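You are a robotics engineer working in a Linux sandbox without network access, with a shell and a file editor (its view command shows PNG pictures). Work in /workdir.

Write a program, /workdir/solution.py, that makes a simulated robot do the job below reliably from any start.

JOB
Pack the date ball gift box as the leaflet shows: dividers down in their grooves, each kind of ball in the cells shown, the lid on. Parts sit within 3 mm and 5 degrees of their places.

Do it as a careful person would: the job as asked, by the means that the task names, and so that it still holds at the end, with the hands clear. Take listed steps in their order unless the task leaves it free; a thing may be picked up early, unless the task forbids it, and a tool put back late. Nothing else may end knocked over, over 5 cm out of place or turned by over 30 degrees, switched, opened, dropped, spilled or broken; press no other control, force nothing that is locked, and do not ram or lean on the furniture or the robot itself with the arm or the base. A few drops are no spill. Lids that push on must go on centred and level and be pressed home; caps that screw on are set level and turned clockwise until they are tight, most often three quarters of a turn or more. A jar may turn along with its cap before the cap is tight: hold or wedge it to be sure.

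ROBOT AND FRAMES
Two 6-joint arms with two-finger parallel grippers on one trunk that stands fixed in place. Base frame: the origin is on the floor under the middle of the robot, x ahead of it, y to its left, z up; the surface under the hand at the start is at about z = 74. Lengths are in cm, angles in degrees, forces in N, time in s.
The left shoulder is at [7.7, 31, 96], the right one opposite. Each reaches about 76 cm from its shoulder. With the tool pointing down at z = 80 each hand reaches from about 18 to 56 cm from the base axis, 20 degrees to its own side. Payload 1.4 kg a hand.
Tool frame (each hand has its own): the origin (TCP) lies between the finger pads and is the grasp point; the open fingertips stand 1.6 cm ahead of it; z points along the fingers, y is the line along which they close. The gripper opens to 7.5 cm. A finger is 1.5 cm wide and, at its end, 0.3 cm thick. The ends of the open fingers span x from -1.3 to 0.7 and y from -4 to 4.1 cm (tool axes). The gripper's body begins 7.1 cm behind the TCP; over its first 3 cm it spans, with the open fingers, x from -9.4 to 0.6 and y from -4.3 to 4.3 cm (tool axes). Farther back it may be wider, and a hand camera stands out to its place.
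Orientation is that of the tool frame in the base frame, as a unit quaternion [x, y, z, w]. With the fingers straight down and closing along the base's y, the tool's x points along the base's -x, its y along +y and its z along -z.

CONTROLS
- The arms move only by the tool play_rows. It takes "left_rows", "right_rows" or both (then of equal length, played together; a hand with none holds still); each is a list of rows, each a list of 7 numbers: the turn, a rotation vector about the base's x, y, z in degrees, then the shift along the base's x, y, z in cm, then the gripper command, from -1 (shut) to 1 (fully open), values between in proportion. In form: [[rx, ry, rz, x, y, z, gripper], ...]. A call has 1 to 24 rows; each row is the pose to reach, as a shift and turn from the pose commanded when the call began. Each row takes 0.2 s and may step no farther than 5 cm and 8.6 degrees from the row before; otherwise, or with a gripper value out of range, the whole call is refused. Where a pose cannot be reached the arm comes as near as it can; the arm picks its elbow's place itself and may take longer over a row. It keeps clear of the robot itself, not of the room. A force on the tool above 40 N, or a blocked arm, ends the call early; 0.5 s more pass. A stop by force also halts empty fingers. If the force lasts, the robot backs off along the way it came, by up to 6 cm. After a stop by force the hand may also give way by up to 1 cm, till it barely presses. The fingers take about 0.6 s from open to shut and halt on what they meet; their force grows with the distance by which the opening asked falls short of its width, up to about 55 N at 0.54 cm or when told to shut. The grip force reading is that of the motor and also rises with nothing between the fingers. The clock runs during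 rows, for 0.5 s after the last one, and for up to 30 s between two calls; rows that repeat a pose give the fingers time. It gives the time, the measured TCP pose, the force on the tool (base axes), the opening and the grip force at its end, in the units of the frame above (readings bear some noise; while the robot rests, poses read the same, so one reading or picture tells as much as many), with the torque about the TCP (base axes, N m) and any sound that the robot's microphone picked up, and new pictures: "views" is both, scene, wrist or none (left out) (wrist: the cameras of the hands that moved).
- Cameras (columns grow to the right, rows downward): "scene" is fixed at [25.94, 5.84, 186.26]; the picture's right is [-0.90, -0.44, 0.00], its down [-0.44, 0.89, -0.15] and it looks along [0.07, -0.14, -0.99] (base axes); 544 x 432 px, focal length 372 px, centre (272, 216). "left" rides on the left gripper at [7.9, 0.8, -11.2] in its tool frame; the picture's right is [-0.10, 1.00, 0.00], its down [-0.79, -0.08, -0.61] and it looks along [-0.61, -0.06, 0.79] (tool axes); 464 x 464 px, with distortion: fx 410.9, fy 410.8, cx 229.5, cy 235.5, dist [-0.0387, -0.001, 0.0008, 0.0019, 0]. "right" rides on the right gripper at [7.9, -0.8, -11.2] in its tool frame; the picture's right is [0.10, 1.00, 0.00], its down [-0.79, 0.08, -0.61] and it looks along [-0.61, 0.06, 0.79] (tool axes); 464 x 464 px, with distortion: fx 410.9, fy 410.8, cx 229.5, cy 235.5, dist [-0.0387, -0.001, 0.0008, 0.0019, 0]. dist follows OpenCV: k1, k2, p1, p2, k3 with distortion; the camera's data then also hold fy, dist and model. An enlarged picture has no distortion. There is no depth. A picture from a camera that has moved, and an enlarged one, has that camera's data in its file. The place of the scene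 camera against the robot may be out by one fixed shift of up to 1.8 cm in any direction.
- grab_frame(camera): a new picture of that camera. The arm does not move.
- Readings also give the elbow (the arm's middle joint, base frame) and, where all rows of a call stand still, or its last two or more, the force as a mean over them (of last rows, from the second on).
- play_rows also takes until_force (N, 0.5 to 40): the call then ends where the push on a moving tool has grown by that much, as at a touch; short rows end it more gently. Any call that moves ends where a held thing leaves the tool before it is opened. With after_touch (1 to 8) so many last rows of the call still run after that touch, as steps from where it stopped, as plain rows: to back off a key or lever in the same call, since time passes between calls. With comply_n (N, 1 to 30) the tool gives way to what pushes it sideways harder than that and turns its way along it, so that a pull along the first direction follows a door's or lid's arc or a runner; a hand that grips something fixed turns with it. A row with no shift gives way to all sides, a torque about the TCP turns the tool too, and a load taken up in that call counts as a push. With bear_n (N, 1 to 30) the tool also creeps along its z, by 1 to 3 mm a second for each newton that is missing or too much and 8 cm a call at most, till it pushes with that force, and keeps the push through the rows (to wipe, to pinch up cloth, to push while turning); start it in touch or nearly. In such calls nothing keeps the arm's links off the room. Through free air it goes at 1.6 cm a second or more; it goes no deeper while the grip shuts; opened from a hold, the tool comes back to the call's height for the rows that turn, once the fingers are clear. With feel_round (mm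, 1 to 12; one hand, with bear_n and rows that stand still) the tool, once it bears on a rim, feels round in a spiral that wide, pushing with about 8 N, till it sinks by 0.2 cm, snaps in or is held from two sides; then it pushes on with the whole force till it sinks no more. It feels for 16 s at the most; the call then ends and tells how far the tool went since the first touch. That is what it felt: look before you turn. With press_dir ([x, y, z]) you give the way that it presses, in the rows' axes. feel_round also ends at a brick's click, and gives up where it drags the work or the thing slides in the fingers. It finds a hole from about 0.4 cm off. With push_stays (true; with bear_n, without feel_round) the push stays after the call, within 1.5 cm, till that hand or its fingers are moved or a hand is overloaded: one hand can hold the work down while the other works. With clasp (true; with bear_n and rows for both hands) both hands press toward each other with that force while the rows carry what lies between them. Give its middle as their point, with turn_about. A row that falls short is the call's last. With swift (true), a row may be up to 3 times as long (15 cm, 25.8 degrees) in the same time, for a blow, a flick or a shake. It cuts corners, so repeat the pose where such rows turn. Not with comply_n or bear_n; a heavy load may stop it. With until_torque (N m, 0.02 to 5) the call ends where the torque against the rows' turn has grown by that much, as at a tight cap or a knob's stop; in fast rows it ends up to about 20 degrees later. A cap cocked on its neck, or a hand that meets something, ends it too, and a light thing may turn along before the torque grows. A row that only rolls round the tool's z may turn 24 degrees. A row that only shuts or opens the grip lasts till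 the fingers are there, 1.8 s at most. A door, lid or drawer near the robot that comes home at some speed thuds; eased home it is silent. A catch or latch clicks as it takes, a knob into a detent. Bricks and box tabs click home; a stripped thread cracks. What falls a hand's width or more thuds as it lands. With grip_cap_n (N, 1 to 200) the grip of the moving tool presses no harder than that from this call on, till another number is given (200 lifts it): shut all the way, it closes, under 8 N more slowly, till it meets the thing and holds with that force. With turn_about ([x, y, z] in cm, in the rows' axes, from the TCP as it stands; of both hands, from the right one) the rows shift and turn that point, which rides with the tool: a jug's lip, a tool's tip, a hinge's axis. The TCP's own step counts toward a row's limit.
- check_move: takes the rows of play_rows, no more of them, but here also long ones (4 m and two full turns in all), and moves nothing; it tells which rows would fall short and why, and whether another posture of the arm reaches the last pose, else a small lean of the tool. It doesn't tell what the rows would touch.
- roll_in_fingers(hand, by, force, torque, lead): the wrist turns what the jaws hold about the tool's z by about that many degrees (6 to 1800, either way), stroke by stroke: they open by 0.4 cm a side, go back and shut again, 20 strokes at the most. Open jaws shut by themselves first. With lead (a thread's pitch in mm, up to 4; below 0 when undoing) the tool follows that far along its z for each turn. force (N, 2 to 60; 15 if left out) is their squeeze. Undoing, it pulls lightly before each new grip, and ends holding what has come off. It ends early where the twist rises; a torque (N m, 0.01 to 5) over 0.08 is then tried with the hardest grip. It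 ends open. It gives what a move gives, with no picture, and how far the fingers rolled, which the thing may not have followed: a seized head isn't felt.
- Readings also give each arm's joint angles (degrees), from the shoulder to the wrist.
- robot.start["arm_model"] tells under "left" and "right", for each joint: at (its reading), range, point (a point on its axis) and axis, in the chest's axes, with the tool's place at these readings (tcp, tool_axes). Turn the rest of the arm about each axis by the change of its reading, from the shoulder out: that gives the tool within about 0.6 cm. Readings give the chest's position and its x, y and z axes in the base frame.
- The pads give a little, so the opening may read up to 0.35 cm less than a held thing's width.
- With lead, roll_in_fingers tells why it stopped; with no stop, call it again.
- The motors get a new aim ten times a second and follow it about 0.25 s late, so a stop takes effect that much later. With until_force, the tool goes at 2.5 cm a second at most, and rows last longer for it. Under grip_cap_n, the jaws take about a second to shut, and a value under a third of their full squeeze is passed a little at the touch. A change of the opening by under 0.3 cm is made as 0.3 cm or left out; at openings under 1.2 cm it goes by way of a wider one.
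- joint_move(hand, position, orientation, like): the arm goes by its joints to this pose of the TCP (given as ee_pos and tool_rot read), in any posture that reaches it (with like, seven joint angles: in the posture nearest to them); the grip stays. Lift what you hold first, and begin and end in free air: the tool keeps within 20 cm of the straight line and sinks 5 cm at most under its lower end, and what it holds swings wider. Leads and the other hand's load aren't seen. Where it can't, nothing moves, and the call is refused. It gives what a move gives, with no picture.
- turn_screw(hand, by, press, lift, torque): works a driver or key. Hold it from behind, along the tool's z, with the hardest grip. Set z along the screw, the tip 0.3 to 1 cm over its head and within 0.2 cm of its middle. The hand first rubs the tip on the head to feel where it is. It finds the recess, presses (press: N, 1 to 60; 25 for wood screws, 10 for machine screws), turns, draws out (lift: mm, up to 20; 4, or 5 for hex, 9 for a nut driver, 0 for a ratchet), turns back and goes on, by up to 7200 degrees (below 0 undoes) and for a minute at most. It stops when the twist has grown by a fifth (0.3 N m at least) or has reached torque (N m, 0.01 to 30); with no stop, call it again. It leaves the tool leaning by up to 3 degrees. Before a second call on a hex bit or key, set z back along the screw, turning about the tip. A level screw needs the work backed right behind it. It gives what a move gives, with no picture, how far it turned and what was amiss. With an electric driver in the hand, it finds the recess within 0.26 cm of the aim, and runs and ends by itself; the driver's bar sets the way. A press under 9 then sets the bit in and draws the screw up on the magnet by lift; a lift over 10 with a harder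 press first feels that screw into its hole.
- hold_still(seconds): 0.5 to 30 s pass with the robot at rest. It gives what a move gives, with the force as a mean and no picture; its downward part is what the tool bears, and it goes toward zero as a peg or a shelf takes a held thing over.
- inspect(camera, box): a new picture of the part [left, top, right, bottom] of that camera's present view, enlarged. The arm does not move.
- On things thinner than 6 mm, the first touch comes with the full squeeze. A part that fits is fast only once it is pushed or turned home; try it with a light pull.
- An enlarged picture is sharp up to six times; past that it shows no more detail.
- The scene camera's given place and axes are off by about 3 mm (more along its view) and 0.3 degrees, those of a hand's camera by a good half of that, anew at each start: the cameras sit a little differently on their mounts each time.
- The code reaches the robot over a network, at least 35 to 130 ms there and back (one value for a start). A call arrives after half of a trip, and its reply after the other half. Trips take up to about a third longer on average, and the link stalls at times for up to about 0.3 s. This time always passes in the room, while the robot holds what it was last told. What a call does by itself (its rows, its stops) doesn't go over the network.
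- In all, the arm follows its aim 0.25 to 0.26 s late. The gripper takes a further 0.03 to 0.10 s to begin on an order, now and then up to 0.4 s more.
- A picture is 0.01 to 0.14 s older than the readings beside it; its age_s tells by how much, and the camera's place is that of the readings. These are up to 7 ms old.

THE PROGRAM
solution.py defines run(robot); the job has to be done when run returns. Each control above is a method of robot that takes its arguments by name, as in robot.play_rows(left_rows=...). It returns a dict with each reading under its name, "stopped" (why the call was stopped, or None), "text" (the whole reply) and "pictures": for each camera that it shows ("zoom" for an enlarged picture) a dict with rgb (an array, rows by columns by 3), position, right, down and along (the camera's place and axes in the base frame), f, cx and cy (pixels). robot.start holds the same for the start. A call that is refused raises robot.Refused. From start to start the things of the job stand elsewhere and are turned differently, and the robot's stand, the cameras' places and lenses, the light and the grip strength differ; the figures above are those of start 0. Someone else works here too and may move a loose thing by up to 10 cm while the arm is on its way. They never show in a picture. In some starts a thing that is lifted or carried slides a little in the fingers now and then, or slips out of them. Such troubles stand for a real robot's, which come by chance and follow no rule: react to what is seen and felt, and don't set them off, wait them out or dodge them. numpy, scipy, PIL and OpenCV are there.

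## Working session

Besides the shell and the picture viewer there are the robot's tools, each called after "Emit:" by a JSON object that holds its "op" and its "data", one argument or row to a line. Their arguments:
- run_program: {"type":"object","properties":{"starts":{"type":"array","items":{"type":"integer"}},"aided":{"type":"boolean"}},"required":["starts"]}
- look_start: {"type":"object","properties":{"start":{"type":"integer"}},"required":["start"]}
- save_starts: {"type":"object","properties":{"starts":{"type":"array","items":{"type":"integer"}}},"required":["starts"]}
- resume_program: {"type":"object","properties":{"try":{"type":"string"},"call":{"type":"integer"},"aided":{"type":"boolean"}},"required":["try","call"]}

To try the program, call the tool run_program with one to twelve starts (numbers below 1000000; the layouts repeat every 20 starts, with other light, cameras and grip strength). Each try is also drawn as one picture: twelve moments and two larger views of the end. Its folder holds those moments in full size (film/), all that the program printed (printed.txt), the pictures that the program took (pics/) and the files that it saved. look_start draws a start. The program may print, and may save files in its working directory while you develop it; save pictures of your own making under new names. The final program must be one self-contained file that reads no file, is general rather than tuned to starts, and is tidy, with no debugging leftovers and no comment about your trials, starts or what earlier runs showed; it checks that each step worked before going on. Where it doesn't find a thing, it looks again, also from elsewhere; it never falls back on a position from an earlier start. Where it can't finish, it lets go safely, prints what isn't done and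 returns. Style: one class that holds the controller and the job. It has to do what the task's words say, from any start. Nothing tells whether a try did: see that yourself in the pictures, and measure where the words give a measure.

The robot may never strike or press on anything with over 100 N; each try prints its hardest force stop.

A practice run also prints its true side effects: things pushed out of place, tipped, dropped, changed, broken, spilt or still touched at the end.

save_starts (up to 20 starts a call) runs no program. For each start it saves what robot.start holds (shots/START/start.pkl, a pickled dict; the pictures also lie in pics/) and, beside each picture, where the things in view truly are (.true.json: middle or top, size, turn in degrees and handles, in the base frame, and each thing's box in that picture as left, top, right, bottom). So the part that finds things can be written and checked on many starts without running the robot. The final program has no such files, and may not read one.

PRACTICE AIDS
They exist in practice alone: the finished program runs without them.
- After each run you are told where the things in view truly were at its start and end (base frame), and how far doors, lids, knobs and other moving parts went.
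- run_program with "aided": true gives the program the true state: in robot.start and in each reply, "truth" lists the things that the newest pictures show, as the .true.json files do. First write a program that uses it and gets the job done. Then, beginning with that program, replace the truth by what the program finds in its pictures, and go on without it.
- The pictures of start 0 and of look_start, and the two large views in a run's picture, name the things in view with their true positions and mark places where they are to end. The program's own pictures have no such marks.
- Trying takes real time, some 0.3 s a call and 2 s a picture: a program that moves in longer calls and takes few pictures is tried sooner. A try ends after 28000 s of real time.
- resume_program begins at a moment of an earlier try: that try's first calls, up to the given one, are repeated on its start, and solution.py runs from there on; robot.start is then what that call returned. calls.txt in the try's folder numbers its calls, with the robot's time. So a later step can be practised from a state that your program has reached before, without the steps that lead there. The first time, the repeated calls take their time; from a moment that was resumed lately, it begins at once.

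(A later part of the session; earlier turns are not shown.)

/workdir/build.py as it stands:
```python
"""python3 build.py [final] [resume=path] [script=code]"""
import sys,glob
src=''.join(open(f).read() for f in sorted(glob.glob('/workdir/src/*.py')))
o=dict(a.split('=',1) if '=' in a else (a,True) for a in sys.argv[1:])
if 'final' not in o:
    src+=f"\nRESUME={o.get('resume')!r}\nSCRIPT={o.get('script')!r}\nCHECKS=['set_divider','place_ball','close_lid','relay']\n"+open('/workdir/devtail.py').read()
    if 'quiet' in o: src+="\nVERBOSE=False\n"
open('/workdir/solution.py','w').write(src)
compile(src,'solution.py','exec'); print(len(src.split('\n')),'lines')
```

```bash
cd /workdir; cp -r src src_bak_049; python3 build.py; cat src/c_vision.py
```

```text
1720 lines

# ---------------------------------------------------------------- pictures

def camera_frame(picture):
    T = np.eye(4)
    T[:3, :3] = Rot.from_matrix(np.c_[picture["right"], picture["down"], picture["along"]]).as_matrix()
    T[:3, 3] = picture["position"]
    return T


def make_view(picture, eye, hands=(), clutter=()):
    """A picture, with the body that its camera rides on, and the hands and things that may block its sight."""
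    view = Bag(rgb=np.asarray(picture["rgb"], np.float32), eye=eye, hands=hands, clutter=clutter,
               dist=picture.get("dist"), f=np.array([picture["f"], picture.get("fy", picture["f"])], float),
               centre=np.array([picture["cx"], picture["cy"]]) - 0.5)
    return aimed(view)


def aimed(view):
    """Bring the camera's pose and the mask of the grippers up to date."""
    view.pose = pose_of(view.eye) @ view.eye.mount
    view.blind = np.zeros(view.rgb.shape[:2], np.uint8)
    for hand in view.hands:
        for corners in gripper_hulls(hand.width, hand is view.eye):
            pixels, depth = project(view, apply(hand.local, corners))
            if depth.min() > 1:
                cv2.fillConvexPoly(view.blind, cv2.convexHull(pixels.astype(np.int32)), 255)
    return view


def project(view, points):
    """Pixels and depths of points given in the base frame."""
    p = (np.asarray(points, float) - view.pose[:3, 3]) @ view.pose[:3, :3]
    xy = p[..., :2] / np.maximum(p[..., 2:], 0.01)
    if view.dist is not None:
        k1, k2, p1, p2 = view.dist[:4]
        x, y = np.clip(xy[..., 0], -1.5, 1.5), np.clip(xy[..., 1], -1.5, 1.5)
        r2 = x * x + y * y
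        k = 1 + k1 * r2 + k2 * r2 * r2
        xy = np.stack([x * k + 2 * p1 * x * y + p2 * (r2 + 2 * x * x),
                       y * k + 2 * p2 * x * y + p1 * (r2 + 2 * y * y)], -1)
    return xy * view.f + view.centre, p[..., 2]


def rays(view, pixels):
    xy = (np.asarray(pixels, float).reshape(-1, 2) - view.centre) / view.f
    if view.dist is not None:
        xy = cv2.undistortPoints(xy[:, None], np.eye(3), np.asarray(view.dist, float))[:, 0]
    return unit(np.c_[xy, np.ones(len(xy))] @ view.pose[:3, :3].T)


def at_height(view, pixels, z):
    eye, sight = view.pose[:3, 3], rays(view, pixels)
    return eye + sight * ((z - eye[2]) / np.minimum(sight[:, 2], -1e-3))[:, None]


def inside(view, pixels, margin=0):
    h, w = view.rgb.shape[:2]
    return ((pixels >= margin) & (pixels <= np.array([w - 1, h - 1]) - margin)).all(-1)


def sample(image, pixels):
    flat = np.clip(pixels.reshape(-1, 2), -9, 9999).astype(np.float32)
    grid = np.vstack([flat, np.zeros((1024 - len(flat) % 1024, 2), np.float32)]).reshape(-1, 1024, 2)
    out = cv2.remap(image, grid, None, cv2.INTER_LINEAR, borderMode=cv2.BORDER_REPLICATE)
    return out.reshape((-1,) + image.shape[2:])[:len(flat)].reshape(pixels.shape[:-1] + image.shape[2:])


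def tones(rgb):
    """Redness, warmth and log brightness of colours."""
    r, g, b = rgb[..., 0] + 4, rgb[..., 1] + 4, rgb[..., 2] + 4
    return np.stack([(r - g) / (r + g), (r - b) / (r + b), np.log(r + g + b)], -1)


def is_red(t):
    return (t[..., 0] > 0.3) & (t[..., 1] < t[..., 0] + 0.18)


def is_wood(t):
    return (t[..., 1] > 0.14) & (t[..., 1] > t[..., 0] + 0.06)


def cast(origin, dirs, parts):
    """What rays meet first: the distance, the stuff, and the axis of the face."""
    dist, stuff, face = np.full(len(dirs), 1e3), np.full(len(dirs), PLAIN), np.full(len(dirs), 2)
    for part in parts:
        pose, b = pose_of(part), part.shape.blocks.astype(np.float32)
        o, d = apply(inv(pose), origin).astype(np.float32), (dirs @ pose[:3, :3]).astype(np.float32)
        d = 1 / np.where(np.abs(d) < 1e-7, 1e-7, d)
        t0, t1 = d * (b[:, :3].min(0) - o), d * (b[:, 3:6].max(0) - o)
        some = np.flatnonzero(np.minimum(t0, t1).max(1) < np.maximum(t0, t1).min(1))
        t0, t1 = (d[some].T[:, :, None] * (corner - o).T[:, None] for corner in (b[:, :3], b[:, 3:6]))
        near = np.minimum(t0, t1)
        enter = near.max(0)
        enter = np.where((enter < np.maximum(t0, t1).min(0)) & (enter > 0), enter, 1e4)
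        rows, first = np.arange(len(some)), enter.argmin(1)
        hit = enter[rows, first] < dist[some]
        rows, first, some = rows[hit], first[hit], some[hit]
        dist[some], stuff[some], face[some] = enter[rows, first], b[first, 6], near[:, rows, first].argmax(0)
    return dist, stuff, face


def subset(bag, keep):
    return Bag(**{name: value[keep] for name, value in vars(bag).items()})


def edges(view, parts):
    """The edges that a view should show, and the step of tone expected across each."""
    eye, found = view.pose[:3, 3], []
    solids = parts + [thing for thing in view.clutter if not any(thing is part for part in parts)]
    for i, part in enumerate(parts):
        s, pose = part.shape, pose_of(part)
        sight = unit(s.points - apply(inv(pose), eye))
        side = np.cross(sight, s.axes)
        facing = (sight * s.outward < 0).sum(1)
        outline = unit(side) * np.sign((side * s.outward).sum(1))[:, None]
        rounded = s.points + s.bevel[:, None] * (np.where(facing[:, None] == 1, outline, unit(s.outward)) - s.outward)
        e = Bag(sharp=apply(pose, s.points), point=apply(pose, rounded), side=unit(side) @ pose[:3, :3].T,
                along=s.axes @ pose[:3, :3].T, span=s.span, own=s.stuff, part=np.full(len(side), i))
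        found.append(subset(e, (facing > 0) & (norm(side) > 0.15)))
    e = Bag(**{name: np.concatenate([vars(f)[name] for f in found]) for name in vars(found[0])})
    e.pixel, e.depth = project(view, e.point)
    e = subset(e, inside(view, e.pixel, 4) & (e.depth > 3) & (sample(view.blind, e.pixel) == 0))
    e = subset(e, cast(eye, unit(e.sharp - eye), solids)[0] > norm(e.sharp - eye) - 0.06)
    e.scale, far = view.f[0] / e.depth, norm(e.sharp - eye)
    off = e.side * np.maximum(0.04, 1.2 / e.scale)[:, None]
    (d0, s0, f0), (d1, s1, f1) = (cast(eye, unit(e.sharp + s * off - eye), solids) for s in (-1, 1))
    seen = ((d0 < far + 0.6) & (s0 == e.own)) | ((d1 < far + 0.6) & (s1 == e.own))
    seen &= (np.minimum(d0, d1) > far - 0.6) & (s0 != BLANK) & (s1 != BLANK)
    recess = (f0 == f1) & (f0 != 2) & (s0 == WOOD) & (np.abs(d0 - d1) > 0.22)
    e.tone = np.select([(s0 == RED) != (s1 == RED), s0 != s1, (f0 != f1) | recess], [0, 1, 2], -1)
    e.sign = np.select([e.tone == 0, e.tone == 1, recess], [2 * (s1 == RED) - 1, 2 * (s1 == WOOD) - 1, np.sign(d0 - d1)],
                       1 * (f1 == 2) - 1 * (f0 == 2))
    e.stuff = np.c_[s0, s1]
    e = subset(e, seen & (e.tone >= 0))
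    tangent = (project(view, e.point + 0.05 * e.along)[0] - e.pixel) / 0.05
    e.normal = unit(tangent)[:, ::-1] * [1, -1]
    e.normal *= np.sign(((project(view, e.point + 0.05 * e.side)[0] - e.pixel) * e.normal).sum(1))[:, None]
    e.half = unit(tangent) * np.minimum(0.35 * e.span * norm(tangent), 9)[:, None]
    return e


def measure(view, e, reach):
    """Up to three offsets across each edge, within reach, where the picture has the expected step."""
    r = int(np.clip(reach * np.median(e.scale), 2, 60)) + 3
    across, rows = np.arange(-r, r + 1), np.arange(len(e.pixel))
    line = e.pixel[:, None] + across[None, :, None] * e.normal[:, None]
    colour = sample(view.rgb, line[:, :, None] + np.linspace(-1, 1, 7)[:, None] * e.half[:, None, None]).mean(2)
    slope = norm(colour[:, 2:] - colour[:, :-2])
    before, at, after = slope[:, 1:-3], slope[:, 2:-2], slope[:, 3:-1]
    t = tones(colour)
    sides = t[:, 1:-5], t[:, 5:-1]
    step = (sides[1] - sides[0])[rows, :, e.tone]
    step = np.where(e.sign[:, None] == 0, np.abs(step), step * e.sign[:, None]) / STEP_NEEDED[e.tone, None]
    good = (at > before) & (at >= after) & (at > 5) & (step > 1) & inside(view, line[:, 3:-3], 3)
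    good &= sample(view.blind, line[:, 3:-3]) == 0
    for side, other, stuff in zip(sides, sides[::-1], e.stuff.T[:, :, None]):
        good &= np.select([stuff == RED, stuff == WOOD, e.tone[:, None] == 1],
                          [is_red(side), is_wood(side), side[..., 1] < 0.55 * other[..., 1]], True)
    offset = across[3:-3] + 0.5 * (before - after) / np.minimum(before - 2 * at + after, -1e-6)
    merit = np.where(good, at * np.minimum(step, 2), 0)
    best = np.argsort(-merit, axis=1)[:, :3]
    merit, offset = merit[rows[:, None], best], offset[rows[:, None], best]
    return np.where(merit > 0.3 * merit[:, :1], offset, 1e3)


def fit(views, parts, reaches, rigid=False):
    """Move the parts and the cameras, each within its slack, till the models lie on the pictures' edges.

    With rigid, the parts that ride on the first stay as they are on it.
    Each part and view is told how many of its edge points were found, and what share of the expected ones.
    """
    free = [view.eye for view in views] + (parts[:1] if rigid else parts)
    bodies = list({id(b): b for b in free if b.slack is not None}.values())
    start = [b.local.copy() for b in bodies]
    stiff = np.diag(1 / np.concatenate([b.slack for b in bodies]) ** 2)
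    for item in parts + views:
        item.found, item.share = 0, 0.0
    for reach in reaches:
        rows = []
        for k, view in enumerate(views):
            e = edges(aimed(view), parts)
            e = subset(e, (e.tone < 2) | (reach < 0.4) | ((e.span < 0.65) & (reach < 1.2)))
            if not len(e.pixel):
                continue
            offsets = measure(view, e, reach)
            lateral = ((e.pixel - view.centre) / view.f * e.normal).sum(1)
            pull = np.c_[e.normal, -lateral] * e.scale[:, None] @ view.pose[:3, :3].T
            columns = []
            for b in bodies:
                T = pose_of(b)
                share = np.array([rides_on(p, b) for p in parts], float)[e.part] - rides_on(view.eye, b)
                twist = np.radians(1) * np.cross(e.point - T[:3, 3], pull)
                columns.append(share[:, None] * np.c_[twist @ T[:3, :3], pull @ T[:3, :3]])
            rows.append((np.hstack(columns), offsets, e.scale, e.part, np.full(len(offsets), k), e.tone))
        if not rows:
            return
        J, offsets, scale, owner, source, tone = (np.concatenate(column) for column in zip(*rows))
        drift = np.concatenate([gap(np.eye(4), inv(T) @ b.local) for b, T in zip(bodies, start)])
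        x = np.zeros(len(drift))
        for shrink in (1.5, 1.2, 1.0, 0.8, 0.65, 0.5, 0.4, 0.4):
            miss = offsets - (J @ x)[:, None]
            miss = miss[np.arange(len(miss)), np.abs(miss).argmin(1)]
            weight = np.clip(1 - (miss / np.maximum(reach * shrink * scale, 1.2)) ** 2, 0, 1) ** 2
            weight /= 0.5 ** 2 + (max(0.03, 0.3 * reach) * scale) ** 2
            x = np.linalg.solve(J.T @ (J * weight[:, None]) + stiff, J.T @ (weight * (miss + J @ x)) - stiff @ drift)
        for b, step in zip(bodies, x.reshape(-1, 6)):
            b.local = b.local @ moved(np.eye(4), step)
    counted = np.where(np.array([part.name == "box" for part in parts])[owner], tone > 0, tone < 2)
    for items, index in ((parts, owner), (views, source)):
        for i, item in enumerate(items):
            item.found = int((counted & (index == i) & (weight > 0)).sum())
            item.share = item.found / max((counted & (index == i)).sum(), 1)
    for view in views:
        aimed(view)


def step_maps(view, spread):
    """For redness and warmth and twelve directions: whether the picture has such a step close by."""
    t = tones(cv2.GaussianBlur(view.rgb, (0, 0), 0.8))
    kernel = cv2.getStructuringElement(cv2.MORPH_ELLIPSE, (2 * spread + 1,) * 2)
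    maps = []
    for k, kind in enumerate((is_red(t), is_wood(t))):
        dx, dy = (cv2.Sobel(np.ascontiguousarray(t[..., k]), cv2.CV_32F, *order) for order in ((1, 0), (0, 1)))
        strength = np.clip(np.hypot(dx, dy) / (3 * STEP_NEEDED[k]) - 0.4, 0, 1)
        strength *= cv2.dilate(kind.astype(np.uint8), np.ones((5, 5), np.uint8))
        angle = np.degrees(np.arctan2(dy, dx))
        for direction in range(0, 360, 30):
            near = cv2.dilate(strength * (np.abs(wrap(angle - direction)) < 27), kernel)
            maps.append(cv2.GaussianBlur(near, (0, 0), 0.5 * spread))
    return np.array(maps)


def seek(view, parts, span, swing, step):
    """Level poses of a group of parts, within span and swing of the first one's, that suit the outlines best."""
    pose = pose_of(parts[0])
    e = edges(aimed(view), parts)
    e = subset(e, e.tone < 2)
    if len(e.pixel) < 15:
        return []
    e = subset(e, np.unique(np.linspace(0, len(e.pixel) - 1, 140).astype(int)))
    maps = step_maps(view, int(np.clip(0.5 * step * np.median(e.scale), 1, 12)))
    shifts = np.array(list(product(np.arange(-span, span + 1e-6, step), repeat=2)))
    shifts = np.c_[shifts, np.zeros(len(shifts))]
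    results = []
    for yaw in np.linspace(-swing, swing, 2 * int(swing / (4 * step)) + 3):
        about = frame(pose[:3, 3], yaw) @ frame(-pose[:3, 3])
        points = apply(about, e.point)
        tangent = project(view, apply(about, e.point + 0.05 * e.along))[0] - project(view, points)[0]
        angle = bearing((e.normal * e.sign[:, None]).T) + bearing(tangent.T) - bearing(e.half.T)
        pixel = project(view, points + shifts[:, None])[0]
        within = inside(view, pixel)
        x, y = np.moveaxis(np.where(within[..., None], pixel + 0.5, 0).astype(int), -1, 0)
        score = (maps[12 * e.tone + np.round(angle / 30).astype(int) % 12, y, x] * within).mean(1)
        results += [(score[k], frame(shifts[k]) @ about @ pose) for k in np.argsort(-score)[:40]]
    best = []
    for score, T in sorted(results, key=lambda result: -result[0]):
        if len(best) < 3 and all(norm(T[:3, 3] - other[:3, 3]) > 1.5 for _, other in best):
            best.append((score, T))
    return best
```

Emit:
{"op": "run_program", "data": {
  "starts": [100,101,102,103,104,105,106,107,108,109,110,111],
  "aided": true
}}

```text
start 100: the program ran to its end; ended at 1178 s after 713 calls; force stops 0; side effects: none; picture: runs/050_start100/film.png
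truly, at the start (base frame, cm): wooden gift box middle [42.3, -14.3, 75.5], turned -84.0 degrees; long divider middle [42.2, -37.5, 76.3], turned -4.0 degrees; short divider middle [42.0, -40.6, 76.3], turned -4.0 degrees; short divider middle [41.7, -43.7, 76.3], turned -4.0 degrees; short divider middle [41.5, -46.8, 76.3], turned -4.0 degrees; short divider middle [41.3, -49.9, 76.3], turned -4.0 degrees; short divider middle [41.0, -53.0, 76.3], turned -4.0 degrees; coconut ball middle [54.0, 23.8, 76.0], turned -134.0 degrees; plain date ball middle [57.1, 18.1, 76.0], turned 174.0 degrees; sesame ball middle [35.6, 21.6, 76.0], turned -72.0 degrees; pistachio ball middle [42.1, 21.1, 76.0], turned -6.0 degrees; coconut ball middle [54.9, 29.7, 75.6], turned 33.0 degrees; plain date ball middle [40.9, 29.7, 75.6], turned 136.0 degrees; sesame ball middle [35.6, 15.4, 76.0], turned 110.0 degrees; pistachio ball middle [42.3, 15.7, 76.0], turned -67.0 degrees; coconut ball middle [42.5, 10.2, 76.0], turned -76.0 degrees
truly, at the end (base frame, cm): wooden gift box middle [41.5, -14.6, 75.5], turned -84.0 degrees; long divider middle [41.5, -14.6, 75.9], turned 96.0 degrees; short divider middle [42.4, -23.7, 75.9], turned 6.0 degrees; short divider middle [42.0, -19.2, 75.9], turned 6.0 degrees; short divider middle [41.5, -14.6, 75.9], turned 6.0 degrees; short divider middle [41.0, -10.1, 75.9], turned 6.0 degrees; short divider middle [40.6, -5.4, 75.9], turned 6.0 degrees; coconut ball middle [38.8, -12.4, 76.4], turned -118.0 degrees; plain date ball middle [39.3, -16.9, 76.4], turned 90.0 degrees; sesame ball middle [39.8, -21.7, 76.4], turned -118.0 degrees; pistachio ball middle [40.4, -26.3, 76.4], turned -73.0 degrees; coconut ball middle [44.4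, -21.3, 76.4], turned 27.0 degrees; plain date ball middle [44.8, -25.9, 76.4], turned 11.0 degrees; sesame ball middle [37.9, -3.3, 76.4], turned 90.0 degrees; pistachio ball middle [43.9, -16.7, 76.4], turned -97.0 degrees; coconut ball middle [42.5, -2.8, 76.4], turned -89.0 degrees
cpu 86 calls 713

start 101: the program ran to its end; ended at 1056 s after 667 calls; force stops 0; side effects: none; picture: runs/050_start101/film.png
truly, at the start (base frame, cm): wooden gift box middle [32.6, -3.3, 75.5], turned -93.0 degrees; long divider middle [33.5, -26.8, 76.3], turned 10.0 degrees; short divider middle [34.0, -29.9, 76.3], turned 10.0 degrees; short divider middle [34.6, -32.9, 76.3], turned 10.0 degrees; short divider middle [35.1, -36.0, 76.3], turned 10.0 degrees; short divider middle [35.6, -39.0, 76.3], turned 10.0 degrees; short divider middle [36.1, -42.1, 76.3], turned 10.0 degrees; coconut ball middle [38.2, 31.3, 76.0], turned 96.0 degrees; plain date ball middle [43.6, 31.7, 76.0], turned 48.0 degrees; sesame ball middle [23.0, 19.9, 76.0], turned 1.0 degrees; pistachio ball middle [32.1, 31.1, 76.0], turned -6.0 degrees; coconut ball middle [38.4, 25.6, 76.0], turned -127.0 degrees; plain date ball middle [43.9, 25.2, 76.0], turned 88.0 degrees; sesame ball middle [25.6, 25.4, 76.0], turned 110.0 degrees; pistachio ball middle [23.9, 30.8, 76.0], turned 11.0 degrees; coconut ball middle [40.8, 39.6, 75.6], turned -179.0 degrees
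truly, at the end (base frame, cm): wooden gift box middle [31.6, -4.0, 75.5], turned -93.0 degrees; long divider middle [31.7, -4.0, 75.9], turned 87.0 degrees; short divider middle [31.2, -13.2, 75.9], turned -3.0 degrees; short divider middle [31.5, -8.6, 75.9], turned -3.0 degrees; short divider middle [31.7, -4.1, 75.9], turned -3.0 degrees; short divider middle [31.8, 0.5, 75.9], turned -3.0 degrees; short divider middle [32.1, 5.1, 75.9], turned -3.0 degrees; coconut ball middle [33.5, -11.0, 76.4], turned 39.0 degrees; plain date ball middle [29.2, -6.1, 76.4], turned -41.0 degrees; sesame ball middle [29.9, 7.6, 76.4], turned -43.0 degrees; pistachio ball middle [33.9, -6.4, 76.4], turned -29.0 degrees; coconut ball middle [34.5, 7.4, 76.4], turned -157.0 degrees; plain date ball middle [34.3, 2.8, 76.4], turned 51.0 degrees; sesame ball middle [34.0, -1.9, 76.4], turned 122.0 degrees; pistachio ball middle [29.7, 3.0, 76.4], turned -22.0 degrees; coconut ball middle [29.4, -1.5, 76.4], turned 65.0 degrees
cpu 80 calls 667

start 102: the program ran to its end; ended at 1078 s after 705 calls; force stops 0; side effects: none; picture: runs/050_start102/film.png
truly, at the start (base frame, cm): wooden gift box middle [38.0, 0.7, 75.5], turned -94.0 degrees; long divider middle [43.4, -20.3, 76.3], turned -5.0 degrees; short divider middle [43.2, -23.4, 76.3], turned -5.0 degrees; short divider middle [42.9, -26.5, 76.3], turned -5.0 degrees; short divider middle [42.6, -29.6, 76.3], turned -5.0 degrees; short divider middle [42.4, -32.6, 76.3], turned -5.0 degrees; short divider middle [42.1, -35.7, 76.3], turned -5.0 degrees; coconut ball middle [50.5, 31.6, 76.0], turned 30.0 degrees; plain date ball middle [44.1, 44.8, 75.6], turned -95.0 degrees; sesame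 ball middle [35.6, 44.9, 75.6], turned 163.0 degrees; pistachio ball middle [36.9, 38.8, 76.0], turned -106.0 degrees; coconut ball middle [48.4, 37.2, 76.0], turned 90.0 degrees; plain date ball middle [28.7, 38.2, 76.0], turned 141.0 degrees; sesame ball middle [30.6, 30.4, 76.0], turned 110.0 degrees; pistachio ball middle [37.3, 30.7, 76.0], turned -67.0 degrees; coconut ball middle [43.3, 24.4, 76.0], turned -8.0 degrees
truly, at the end (base frame, cm): wooden gift box middle [37.3, 0.4, 75.5], turned -93.0 degrees; long divider middle [37.2, 0.4, 75.9], turned 87.0 degrees; short divider middle [36.7, -8.8, 75.9], turned -3.0 degrees; short divider middle [37.0, -4.1, 75.9], turned -3.0 degrees; short divider middle [37.2, 0.5, 75.9], turned -3.0 degrees; short divider middle [37.5, 5.1, 75.9], turned -3.0 degrees; short divider middle [37.7, 9.6, 75.9], turned -3.0 degrees; coconut ball middle [39.1, -6.7, 76.4], turned -19.0 degrees; plain date ball middle [39.7, 7.1, 76.4], turned 178.0 degrees; sesame ball middle [34.5, -6.2, 76.4], turned 72.0 degrees; pistachio ball middle [34.4, -10.9, 76.4], turned 124.0 degrees; coconut ball middle [35.1, 2.9, 76.4], turned 24.0 degrees; plain date ball middle [34.9, -1.8, 76.4], turned 60.0 degrees; sesame ball middle [35.5, 12.1, 76.4], turned 77.0 degrees; pistachio ball middle [35.3, 7.6, 76.4], turned -108.0 degrees; coconut ball middle [40.2, 11.7, 76.4], turned -9.0 degrees
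cpu 84 calls 705

start 103: the program ran to its end; ended at 1448 s after 867 calls; force stops 0; side effects: none; picture: runs/050_start103/film.png
truly, at the start (base frame, cm): wooden gift box middle [43.1, -8.7, 75.5], turned -93.0 degrees; long divider middle [40.8, -32.7, 76.3], turned 8.0 degrees; short divider middle [41.2, -35.8, 76.3], turned 8.0 degrees; short divider middle [41.7, -38.8, 76.3], turned 8.0 degrees; short divider middle [42.1, -41.9, 76.3], turned 8.0 degrees; short divider middle [42.5, -45.0, 76.3], turned 8.0 degrees; short divider middle [42.9, -48.0, 76.3], turned 8.0 degrees; coconut ball middle [48.2, 26.3, 76.0], turned 96.0 degrees; plain date ball middle [55.3, 27.5, 76.0], turned 76.0 degrees; sesame ball middle [35.6, 26.6, 76.0], turned -72.0 degrees; pistachio ball middle [52.2, 14.7, 76.0], turned 151.0 degrees; coconut ball middle [42.1, 34.1, 75.6], turned 12.0 degrees; plain date ball middle [43.2, 27.8, 76.0], turned -93.0 degrees; sesame ball middle [35.6, 20.4, 76.0], turned 110.0 degrees; coconut ball middle [36.0, 34.3, 75.6], turned 107.0 degrees; plain date ball middle [48.2, 20.6, 76.0], turned -146.0 degrees
truly, at the end (base frame, cm): wooden gift box middle [41.7, -9.0, 75.5], turned -93.0 degrees; long divider middle [41.7, -8.9, 75.9], turned 87.0 degrees; short divider middle [41.2, -18.2, 75.9], turned -3.0 degrees; short divider middle [41.4, -13.5, 75.9], turned -3.0 degrees; short divider middle [41.7, -9.0, 75.9], turned -4.0 degrees; short divider middle [41.9, -4.4, 75.9], turned -4.0 degrees; short divider middle [42.3, 0.2, 75.9], turned -4.0 degrees; coconut ball middle [44.6, 2.4, 76.4], turned 64.0 degrees; plain date ball middle [39.3, -11.1, 76.4], turned 55.0 degrees; sesame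 ball middle [38.9, -15.7, 76.4], turned -148.0 degrees; pistachio ball middle [39.8, -2.0, 76.4], turned 125.0 degrees; coconut ball middle [39.5, -6.5, 76.4], turned -103.0 degrees; plain date ball middle [43.5, -20.5, 76.4], turned -116.0 degrees; sesame ball middle [39.9, 2.7, 76.4], turned 87.0 degrees; pistachio ball middle [38.7, -20.3, 76.4], turned 113.0 degrees; coconut ball middle [43.5, -16.0, 76.4], turned 0.0 degrees
cpu 102 calls 867

start 104: the program ran to its end; ended at 1264 s after 764 calls; force stops 0; side effects: none; picture: runs/050_start104/film.png
truly, at the start (base frame, cm): wooden gift box middle [41.4, -9.7, 75.5], turned -87.0 degrees; long divider middle [42.7, -30.7, 76.3], turned -4.0 degrees; short divider middle [42.5, -33.8, 76.3], turned -4.0 degrees; short divider middle [42.3, -36.9, 76.3], turned -4.0 degrees; short divider middle [42.1, -39.9, 76.3], turned -4.0 degrees; short divider middle [41.9, -43.0, 76.3], turned -4.0 degrees; short divider middle [41.7, -46.1, 76.3], turned -4.0 degrees; coconut ball middle [50.7, 28.2, 76.0], turned -124.0 degrees; plain date ball middle [57.2, 28.0, 76.0], turned -46.0 degrees; sesame ball middle [40.7, 20.6, 76.0], turned -128.0 degrees; pistachio ball middle [56.6, 34.5, 75.6], turned -108.0 degrees; coconut ball middle [48.4, 20.6, 76.0], turned -127.0 degrees; plain date ball middle [56.5, 19.2, 76.0], turned 1.0 degrees; sesame ball middle [40.9, 33.1, 75.7], turned -126.0 degrees; pistachio ball middle [33.3, 34.5, 75.6], turned 10.0 degrees; coconut ball middle [48.3, 14.4, 76.0], turned -8.0 degrees
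truly, at the end (base frame, cm): wooden gift box middle [40.6, -10.1, 75.5], turned -87.0 degrees; long divider middle [40.5, -10.1, 75.9], turned 93.0 degrees; short divider middle [41.0, -19.3, 75.9], turned 3.0 degrees; short divider middle [40.7, -14.7, 75.9], turned 3.0 degrees; short divider middle [40.5, -10.1, 75.9], turned 3.0 degrees; short divider middle [40.3, -5.5, 75.9], turned 3.0 degrees; short divider middle [40.0, -0.9, 75.9], turned 3.0 degrees; coconut ball middle [38.2, -8.1, 76.4], turned 131.0 degrees; plain date ball middle [43.5, -21.5, 76.4], turned -87.0 degrees; sesame ball middle [42.6, -7.7, 76.4], turned -160.0 degrees; pistachio ball middle [38.8, -21.7, 76.4], turned -111.0 degrees; coconut ball middle [42.1, 1.4, 76.4], turned -154.0 degrees; plain date ball middle [38.2, -12.6, 76.4], turned -57.0 degrees; sesame ball middle [38.5, -17.1, 76.4], turned -97.0 degrees; pistachio ball middle [37.7, -3.4, 76.4], turned -93.0 degrees; coconut ball middle [43.1, -16.9, 76.4], turned -10.0 degrees
cpu 97 calls 764

start 105: the program ran to its end; ended at 971 s after 631 calls; force stops 0; side effects: none; picture: runs/050_start105/film.png
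truly, at the start (base frame, cm): wooden gift box middle [39.8, -4.9, 75.5], turned -90.0 degrees; long divider middle [42.1, -26.6, 76.3], turned -5.0 degrees; short divider middle [41.9, -29.7, 76.3], turned -5.0 degrees; short divider middle [41.6, -32.8, 76.3], turned -5.0 degrees; short divider middle [41.4, -35.8, 76.3], turned -5.0 degrees; short divider middle [41.1, -38.9, 76.3], turned -5.0 degrees; short divider middle [40.9, -42.0, 76.3], turned -5.0 degrees; coconut ball middle [41.7, 30.0, 76.0], turned 62.0 degrees; plain date ball middle [48.6, 31.7, 76.0], turned 48.0 degrees; sesame ball middle [34.2, 31.0, 76.0], turned 29.0 degrees; pistachio ball middle [52.1, 39.0, 75.6], turned 62.0 degrees; coconut ball middle [42.1, 38.1, 75.6], turned 83.0 degrees; plain date ball middle [48.9, 25.2, 76.0], turned 88.0 degrees; sesame ball middle [30.6, 25.4, 76.0], turned 110.0 degrees; pistachio ball middle [33.1, 39.1, 75.6], turned 152.0 degrees; coconut ball middle [43.3, 23.4, 76.0], turned 150.0 degrees
truly, at the end (base frame, cm): wooden gift box middle [39.0, -5.6, 75.5], turned -89.0 degrees; long divider middle [38.9, -5.6, 75.9], turned 91.0 degrees; short divider middle [39.1, -14.8, 75.9], turned 1.0 degrees; short divider middle [39.0, -10.2, 75.9], turned 1.0 degrees; short divider middle [38.9, -5.6, 75.9], turned 1.0 degrees; short divider middle [38.8, -1.0, 75.9], turned 1.0 degrees; short divider middle [38.8, 3.6, 75.9], turned 1.0 degrees; coconut ball middle [41.3, -12.4, 76.4], turned 10.0 degrees; plain date ball middle [36.6, -8.0, 76.4], turned -6.0 degrees; sesame ball middle [36.7, -12.5, 76.4], turned 3.0 degrees; pistachio ball middle [36.6, -17.0, 76.4], turned -81.0 degrees; coconut ball middle [36.6, -3.2, 76.4], turned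 -49.0 degrees; plain date ball middle [41.2, 1.4, 76.4], turned 53.0 degrees; sesame ball middle [36.4, 5.9, 76.4], turned 80.0 degrees; pistachio ball middle [36.6, 1.3, 76.4], turned 46.0 degrees; coconut ball middle [41.2, 5.9, 76.4], turned 120.0 degrees
cpu 82 calls 631

start 106: the program ran to its end; ended at 1047 s after 702 calls; force stops 0; side effects: none; picture: runs/050_start106/film.png
truly, at the start (base frame, cm): wooden gift box middle [40.5, 5.2, 75.5], turned -96.0 degrees; long divider middle [40.5, -17.0, 76.3], turned 1.0 degrees; short divider middle [40.6, -20.1, 76.3], turned 1.0 degrees; short divider middle [40.6, -23.2, 76.3], turned 1.0 degrees; short divider middle [40.7, -26.3, 76.3], turned 1.0 degrees; short divider middle [40.8, -29.4, 76.3], turned 1.0 degrees; short divider middle [40.8, -32.5, 76.3], turned 1.0 degrees; coconut ball middle [43.2, 41.3, 76.0], turned 96.0 degrees; plain date ball middle [52.0, 48.8, 75.6], turned -106.0 degrees; sesame ball middle [34.3, 42.1, 76.0], turned -69.0 degrees; pistachio ball middle [30.3, 49.4, 75.6], turned -94.0 degrees; coconut ball middle [43.4, 35.6, 76.0], turned -127.0 degrees; plain date ball middle [51.1, 36.0, 76.0], turned 83.0 degrees; sesame ball middle [30.6, 35.4, 76.0], turned 110.0 degrees; pistachio ball middle [37.6, 33.7, 76.0], turned 79.0 degrees; coconut ball middle [43.3, 29.4, 76.0], turned -8.0 degrees
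truly, at the end (base frame, cm): wooden gift box middle [39.7, 4.6, 75.5], turned -96.0 degrees; long divider middle [39.7, 4.6, 75.9], turned 84.0 degrees; short divider middle [38.7, -4.6, 75.9], turned -5.0 degrees; short divider middle [39.2, 0.0, 75.9], turned -5.0 degrees; short divider middle [39.7, 4.5, 75.9], turned -6.0 degrees; short divider middle [40.1, 9.2, 75.9], turned -6.0 degrees; short divider middle [40.7, 13.7, 75.9], turned -6.0 degrees; coconut ball middle [37.8, 7.2, 76.4], turned 44.0 degrees; plain date ball middle [37.0, 2.6, 76.4], turned 116.0 degrees; sesame ball middle [42.3, 6.6, 76.4], turned -123.0 degrees; pistachio ball middle [38.1, 11.7, 76.4], turned -176.0 degrees; coconut ball middle [43.1, 15.8, 76.4], turned -157.0 degrees; plain date ball middle [42.7, 11.3, 76.4], turned 64.0 degrees; sesame ball middle [36.7, -1.9, 76.4], turned 22.0 degrees; pistachio ball middle [41.8, 2.0, 76.4], turned 35.0 degrees; coconut ball middle [41.1, -2.4, 76.4], turned -65.0 degrees
cpu 87 calls 702

start 107: the program ran to its end; ended at 1081 s after 718 calls; force stops 0; side effects: none; picture: runs/050_start107/film.png
truly, at the start (base frame, cm): wooden gift box middle [37.7, 1.3, 75.5], turned -86.0 degrees; long divider middle [42.3, -22.6, 76.3], turned 10.0 degrees; short divider middle [42.8, -25.6, 76.3], turned 10.0 degrees; short divider middle [43.4, -28.7, 76.3], turned 10.0 degrees; short divider middle [43.9, -31.7, 76.3], turned 10.0 degrees; short divider middle [44.4, -34.8, 76.3], turned 10.0 degrees; short divider middle [45.0, -37.8, 76.3], turned 10.0 degrees; coconut ball middle [52.2, 44.9, 75.6], turned 164.0 degrees; plain date ball middle [52.0, 36.6, 76.0], turned -164.0 degrees; sesame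 ball middle [30.6, 36.6, 76.0], turned -72.0 degrees; pistachio ball middle [28.6, 44.3, 75.6], turned 144.0 degrees; coconut ball middle [37.4, 35.2, 76.0], turned 139.0 degrees; plain date ball middle [48.9, 30.2, 76.0], turned 88.0 degrees; sesame ball middle [38.1, 43.1, 75.6], turned -72.0 degrees; pistachio ball middle [30.9, 29.5, 76.0], turned -156.0 degrees; coconut ball middle [43.3, 24.4, 76.0], turned -8.0 degrees
truly, at the end (base frame, cm): wooden gift box middle [36.7, 0.5, 75.5], turned -84.0 degrees; long divider middle [36.7, 0.5, 75.9], turned 96.0 degrees; short divider middle [37.6, -8.7, 75.9], turned 6.0 degrees; short divider middle [37.2, -4.1, 75.9], turned 6.0 degrees; short divider middle [36.7, 0.5, 75.9], turned 6.0 degrees; short divider middle [36.2, 5.1, 75.9], turned 6.0 degrees; short divider middle [35.8, 9.6, 75.9], turned 6.0 degrees; coconut ball middle [34.2, 2.6, 76.4], turned 68.0 degrees; plain date ball middle [34.6, -2.0, 76.4], turned 179.0 degrees; sesame ball middle [33.3, 11.7, 76.4], turned -123.0 degrees; pistachio ball middle [35.4, -11.2, 76.4], turned 24.0 degrees; coconut ball middle [39.5, -6.1, 76.4], turned 82.0 degrees; plain date ball middle [38.3, 7.6, 76.4], turned 53.0 degrees; sesame ball middle [35.0, -6.6, 76.4], turned 151.0 degrees; pistachio ball middle [33.7, 7.3, 76.4], turned 166.0 degrees; coconut ball middle [37.8, 12.2, 76.4], turned -25.0 degrees
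cpu 89 calls 718

start 108: the program ran to its end; ended at 985 s after 647 calls; force stops 0; side effects: none; picture: runs/050_start108/film.png
truly, at the start (base frame, cm): wooden gift box middle [32.2, -3.3, 75.5], turned -98.0 degrees; long divider middle [39.7, -27.1, 76.3], turned -5.0 degrees; short divider middle [39.5, -30.2, 76.3], turned -5.0 degrees; short divider middle [39.2, -33.3, 76.3], turned -5.0 degrees; short divider middle [39.0, -36.4, 76.3], turned -5.0 degrees; short divider middle [38.7, -39.5, 76.3], turned -5.0 degrees; short divider middle [38.5, -42.6, 76.3], turned -5.0 degrees; coconut ball middle [45.7, 38.9, 75.6], turned 21.0 degrees; plain date ball middle [43.6, 31.7, 76.0], turned 48.0 degrees; coconut ball middle [37.9, 39.9, 75.6], turned -135.0 degrees; plain date ball middle [43.9, 25.2, 76.0], turned 88.0 degrees; sesame ball middle [25.6, 25.4, 76.0], turned 110.0 degrees; pistachio ball middle [31.7, 31.7, 76.0], turned -150.0 degrees; coconut ball middle [37.5, 29.3, 76.0], turned 175.0 degrees; plain date ball middle [44.3, 19.2, 76.0], turned -83.0 degrees; sesame ball middle [38.1, 21.6, 76.0], turned 26.0 degrees
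truly, at the end (base frame, cm): wooden gift box middle [31.6, -4.0, 75.5], turned -97.0 degrees; long divider middle [31.5, -4.0, 75.9], turned 83.0 degrees; short divider middle [30.4, -13.1, 75.9], turned -7.0 degrees; short divider middle [30.9, -8.5, 75.9], turned -7.0 degrees; short divider middle [31.6, -4.0, 75.9], turned -7.0 degrees; short divider middle [32.1, 0.6, 75.9], turned -7.0 degrees; short divider middle [32.7, 5.2, 75.9], turned -7.0 degrees; coconut ball middle [29.6, -1.3, 76.4], turned 44.0 degrees; plain date ball middle [29.1, -5.9, 76.4], turned -15.0 degrees; sesame ball middle [28.3, -10.4, 76.4], turned 156.0 degrees; pistachio ball middle [27.7, -15.0, 76.4], turned -60.0 degrees; coconut ball middle [32.9, -11.0, 76.4], turned 117.0 degrees; plain date ball middle [32.3, -15.6, 76.4], turned 32.0 degrees; sesame ball middle [30.8, 7.7, 76.4], turned 77.0 degrees; pistachio ball middle [30.2, 3.4, 76.4], turned 154.0 degrees; coconut ball middle [35.3, 7.2, 76.4], turned 135.0 degrees
cpu 85 calls 647

start 109: the program ran to its end; ended at 990 s after 652 calls; force stops 0; side effects: none; picture: runs/050_start109/film.png
truly, at the start (base frame, cm): wooden gift box middle [34.0, -9.5, 75.5], turned -99.0 degrees; long divider middle [33.8, -32.5, 76.3], turned -7.0 degrees; short divider middle [33.5, -35.6, 76.3], turned -7.0 degrees; short divider middle [33.1, -38.7, 76.3], turned -7.0 degrees; short divider middle [32.8, -41.8, 76.3], turned -7.0 degrees; short divider middle [32.4, -44.8, 76.3], turned -7.0 degrees; short divider middle [32.1, -47.9, 76.3], turned -7.0 degrees; coconut ball middle [35.7, 34.4, 75.6], turned -103.0 degrees; plain date ball middle [46.8, 28.1, 76.0], turned -19.0 degrees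; sesame ball middle [23.8, 29.8, 76.0], turned 19.0 degrees; pistachio ball middle [29.5, 26.7, 76.0], turned 139.0 degrees; coconut ball middle [36.1, 27.0, 76.0], turned 102.0 degrees; plain date ball middle [43.9, 20.2, 76.0], turned 87.0 degrees; sesame ball middle [25.6, 20.4, 76.0], turned 110.0 degrees; pistachio ball middle [32.3, 20.7, 76.0], turned -67.0 degrees; coconut ball middle [38.4, 20.2, 76.0], turned 12.0 degrees
truly, at the end (base frame, cm): wooden gift box middle [33.3, -10.0, 75.5], turned -99.0 degrees; long divider middle [33.3, -10.0, 75.9], turned 81.0 degrees; short divider middle [31.9, -19.1, 75.9], turned -9.0 degrees; short divider middle [32.6, -14.5, 75.9], turned -9.0 degrees; short divider middle [33.3, -10.0, 75.9], turned -8.0 degrees; short divider middle [34.0, -5.4, 75.9], turned -8.0 degrees; short divider middle [34.7, -0.9, 75.9], turned -9.0 degrees; coconut ball middle [31.3, -7.2, 76.4], turned 144.0 degrees; plain date ball middle [30.6, -11.8, 76.4], turned -64.0 degrees; sesame ball middle [30.0, -16.4, 76.4], turned -125.0 degrees; pistachio ball middle [29.1, -20.9, 76.4], turned 136.0 degrees; coconut ball middle [34.5, -17.3, 76.4], turned 75.0 degrees; plain date ball middle [33.7, -21.5, 76.4], turned 39.0 degrees; sesame ball middle [32.8, 1.8, 76.4], turned 131.0 degrees; pistachio ball middle [31.9, -2.8, 76.4], turned -102.0 degrees; coconut ball middle [37.3, 1.0, 76.4], turned -17.0 degrees
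cpu 77 calls 652

start 110: the program ran to its end; ended at 1146 s after 732 calls; force stops 0; side effects: none; picture: runs/050_start110/film.png
truly, at the start (base frame, cm): wooden gift box middle [32.2, -11.1, 75.5], turned -85.0 degrees; long divider middle [35.0, -30.7, 76.3], turned 4.0 degrees; short divider middle [35.2, -33.8, 76.3], turned 4.0 degrees; short divider middle [35.4, -36.9, 76.3], turned 4.0 degrees; short divider middle [35.6, -40.0, 76.3], turned 4.0 degrees; short divider middle [35.7, -43.1, 76.3], turned 4.0 degrees; short divider middle [35.9, -46.2, 76.3], turned 4.0 degrees; coconut ball middle [38.2, 26.3, 76.0], turned 96.0 degrees; plain date ball middle [23.6, 25.5, 76.0], turned 2.0 degrees; sesame ball middle [28.8, 27.1, 76.0], turned 101.0 degrees; pistachio ball middle [30.1, 33.1, 75.7], turned -120.0 degrees; coconut ball middle [43.8, 34.8, 75.6], turned -95.0 degrees; plain date ball middle [43.9, 20.2, 76.0], turned 87.0 degrees; sesame ball middle [25.6, 20.4, 76.0], turned 110.0 degrees; pistachio ball middle [32.3, 20.7, 76.0], turned -67.0 degrees; coconut ball middle [38.5, 20.9, 76.0], turned 1.0 degrees
truly, at the end (base frame, cm): wooden gift box middle [31.5, -11.5, 75.5], turned -85.0 degrees; long divider middle [31.5, -11.5, 75.9], turned 95.0 degrees; short divider middle [32.4, -20.6, 75.9], turned 5.0 degrees; short divider middle [31.9, -16.0, 75.9], turned 6.0 degrees; short divider middle [31.4, -11.5, 75.9], turned 6.0 degrees; short divider middle [31.0, -6.9, 75.9], turned 6.0 degrees; short divider middle [30.6, -2.4, 75.9], turned 5.0 degrees; coconut ball middle [34.3, -18.1, 76.4], turned 42.0 degrees; plain date ball middle [29.4, -14.1, 76.4], turned -33.0 degrees; sesame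 ball middle [28.0, -0.1, 76.4], turned 83.0 degrees; pistachio ball middle [30.3, -23.1, 76.4], turned 87.0 degrees; coconut ball middle [29.0, -9.3, 76.4], turned 154.0 degrees; plain date ball middle [32.9, -4.3, 76.4], turned 50.0 degrees; sesame ball middle [33.4, -9.1, 76.4], turned 140.0 degrees; pistachio ball middle [28.5, -4.7, 76.4], turned -104.0 degrees; coconut ball middle [32.8, 0.4, 76.4], turned -34.0 degrees
cpu 83 calls 732

start 111: the program ran to its end; ended at 1312 s after 782 calls; force stops 0; side effects: none; picture: runs/050_start111/film.png
truly, at the start (base frame, cm): wooden gift box middle [34.4, -5.8, 75.5], turned -92.0 degrees; long divider middle [40.5, -27.3, 76.3], turned -9.0 degrees; short divider middle [40.0, -30.3, 76.3], turned -9.0 degrees; short divider middle [39.5, -33.4, 76.3], turned -9.0 degrees; short divider middle [39.0, -36.4, 76.3], turned -9.0 degrees; short divider middle [38.5, -39.5, 76.3], turned -9.0 degrees; short divider middle [38.0, -42.6, 76.3], turned -9.0 degrees; coconut ball middle [53.6, 36.8, 75.6], turned -179.0 degrees; plain date ball middle [36.6, 25.1, 76.0], turned -99.0 degrees; sesame ball middle [25.4, 39.0, 75.6], turned -80.0 degrees; pistachio ball middle [32.1, 32.3, 76.0], turned 40.0 degrees; coconut ball middle [37.9, 30.8, 76.0], turned -89.0 degrees; plain date ball middle [43.9, 25.2, 76.0], turned 88.0 degrees; sesame ball middle [25.1, 30.8, 76.0], turned 134.0 degrees; pistachio ball middle [31.1, 25.3, 76.0], turned 81.0 degrees; coconut ball middle [40.0, 39.7, 75.6], turned -29.0 degrees
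truly, at the end (base frame, cm): wooden gift box middle [33.5, -6.4, 75.5], turned -92.0 degrees; long divider middle [33.5, -6.4, 75.9], turned 88.0 degrees; short divider middle [33.3, -15.5, 75.9], turned -2.0 degrees; short divider middle [33.4, -10.9, 75.9], turned -2.0 degrees; short divider middle [33.5, -6.4, 75.9], turned -1.0 degrees; short divider middle [33.6, -1.8, 75.9], turned -2.0 degrees; short divider middle [33.7, 2.8, 75.9], turned -2.0 degrees; coconut ball middle [35.6, -13.3, 76.4], turned 114.0 degrees; plain date ball middle [36.1, 0.5, 76.4], turned -139.0 degrees; sesame ball middle [35.7, -4.1, 76.4], turned 153.0 degrees; pistachio ball middle [30.8, -17.7, 76.4], turned -80.0 degrees; coconut ball middle [36.2, 5.0, 76.4], turned -131.0 degrees; plain date ball middle [35.4, -17.8, 76.4], turned 34.0 degrees; sesame ball middle [31.0, -13.1, 76.4], turned 3.0 degrees; pistachio ball middle [31.4, 0.6, 76.4], turned 81.0 degrees; coconut ball middle [31.1, -3.8, 76.4], turned -128.0 degrees
cpu 104 calls 782
```

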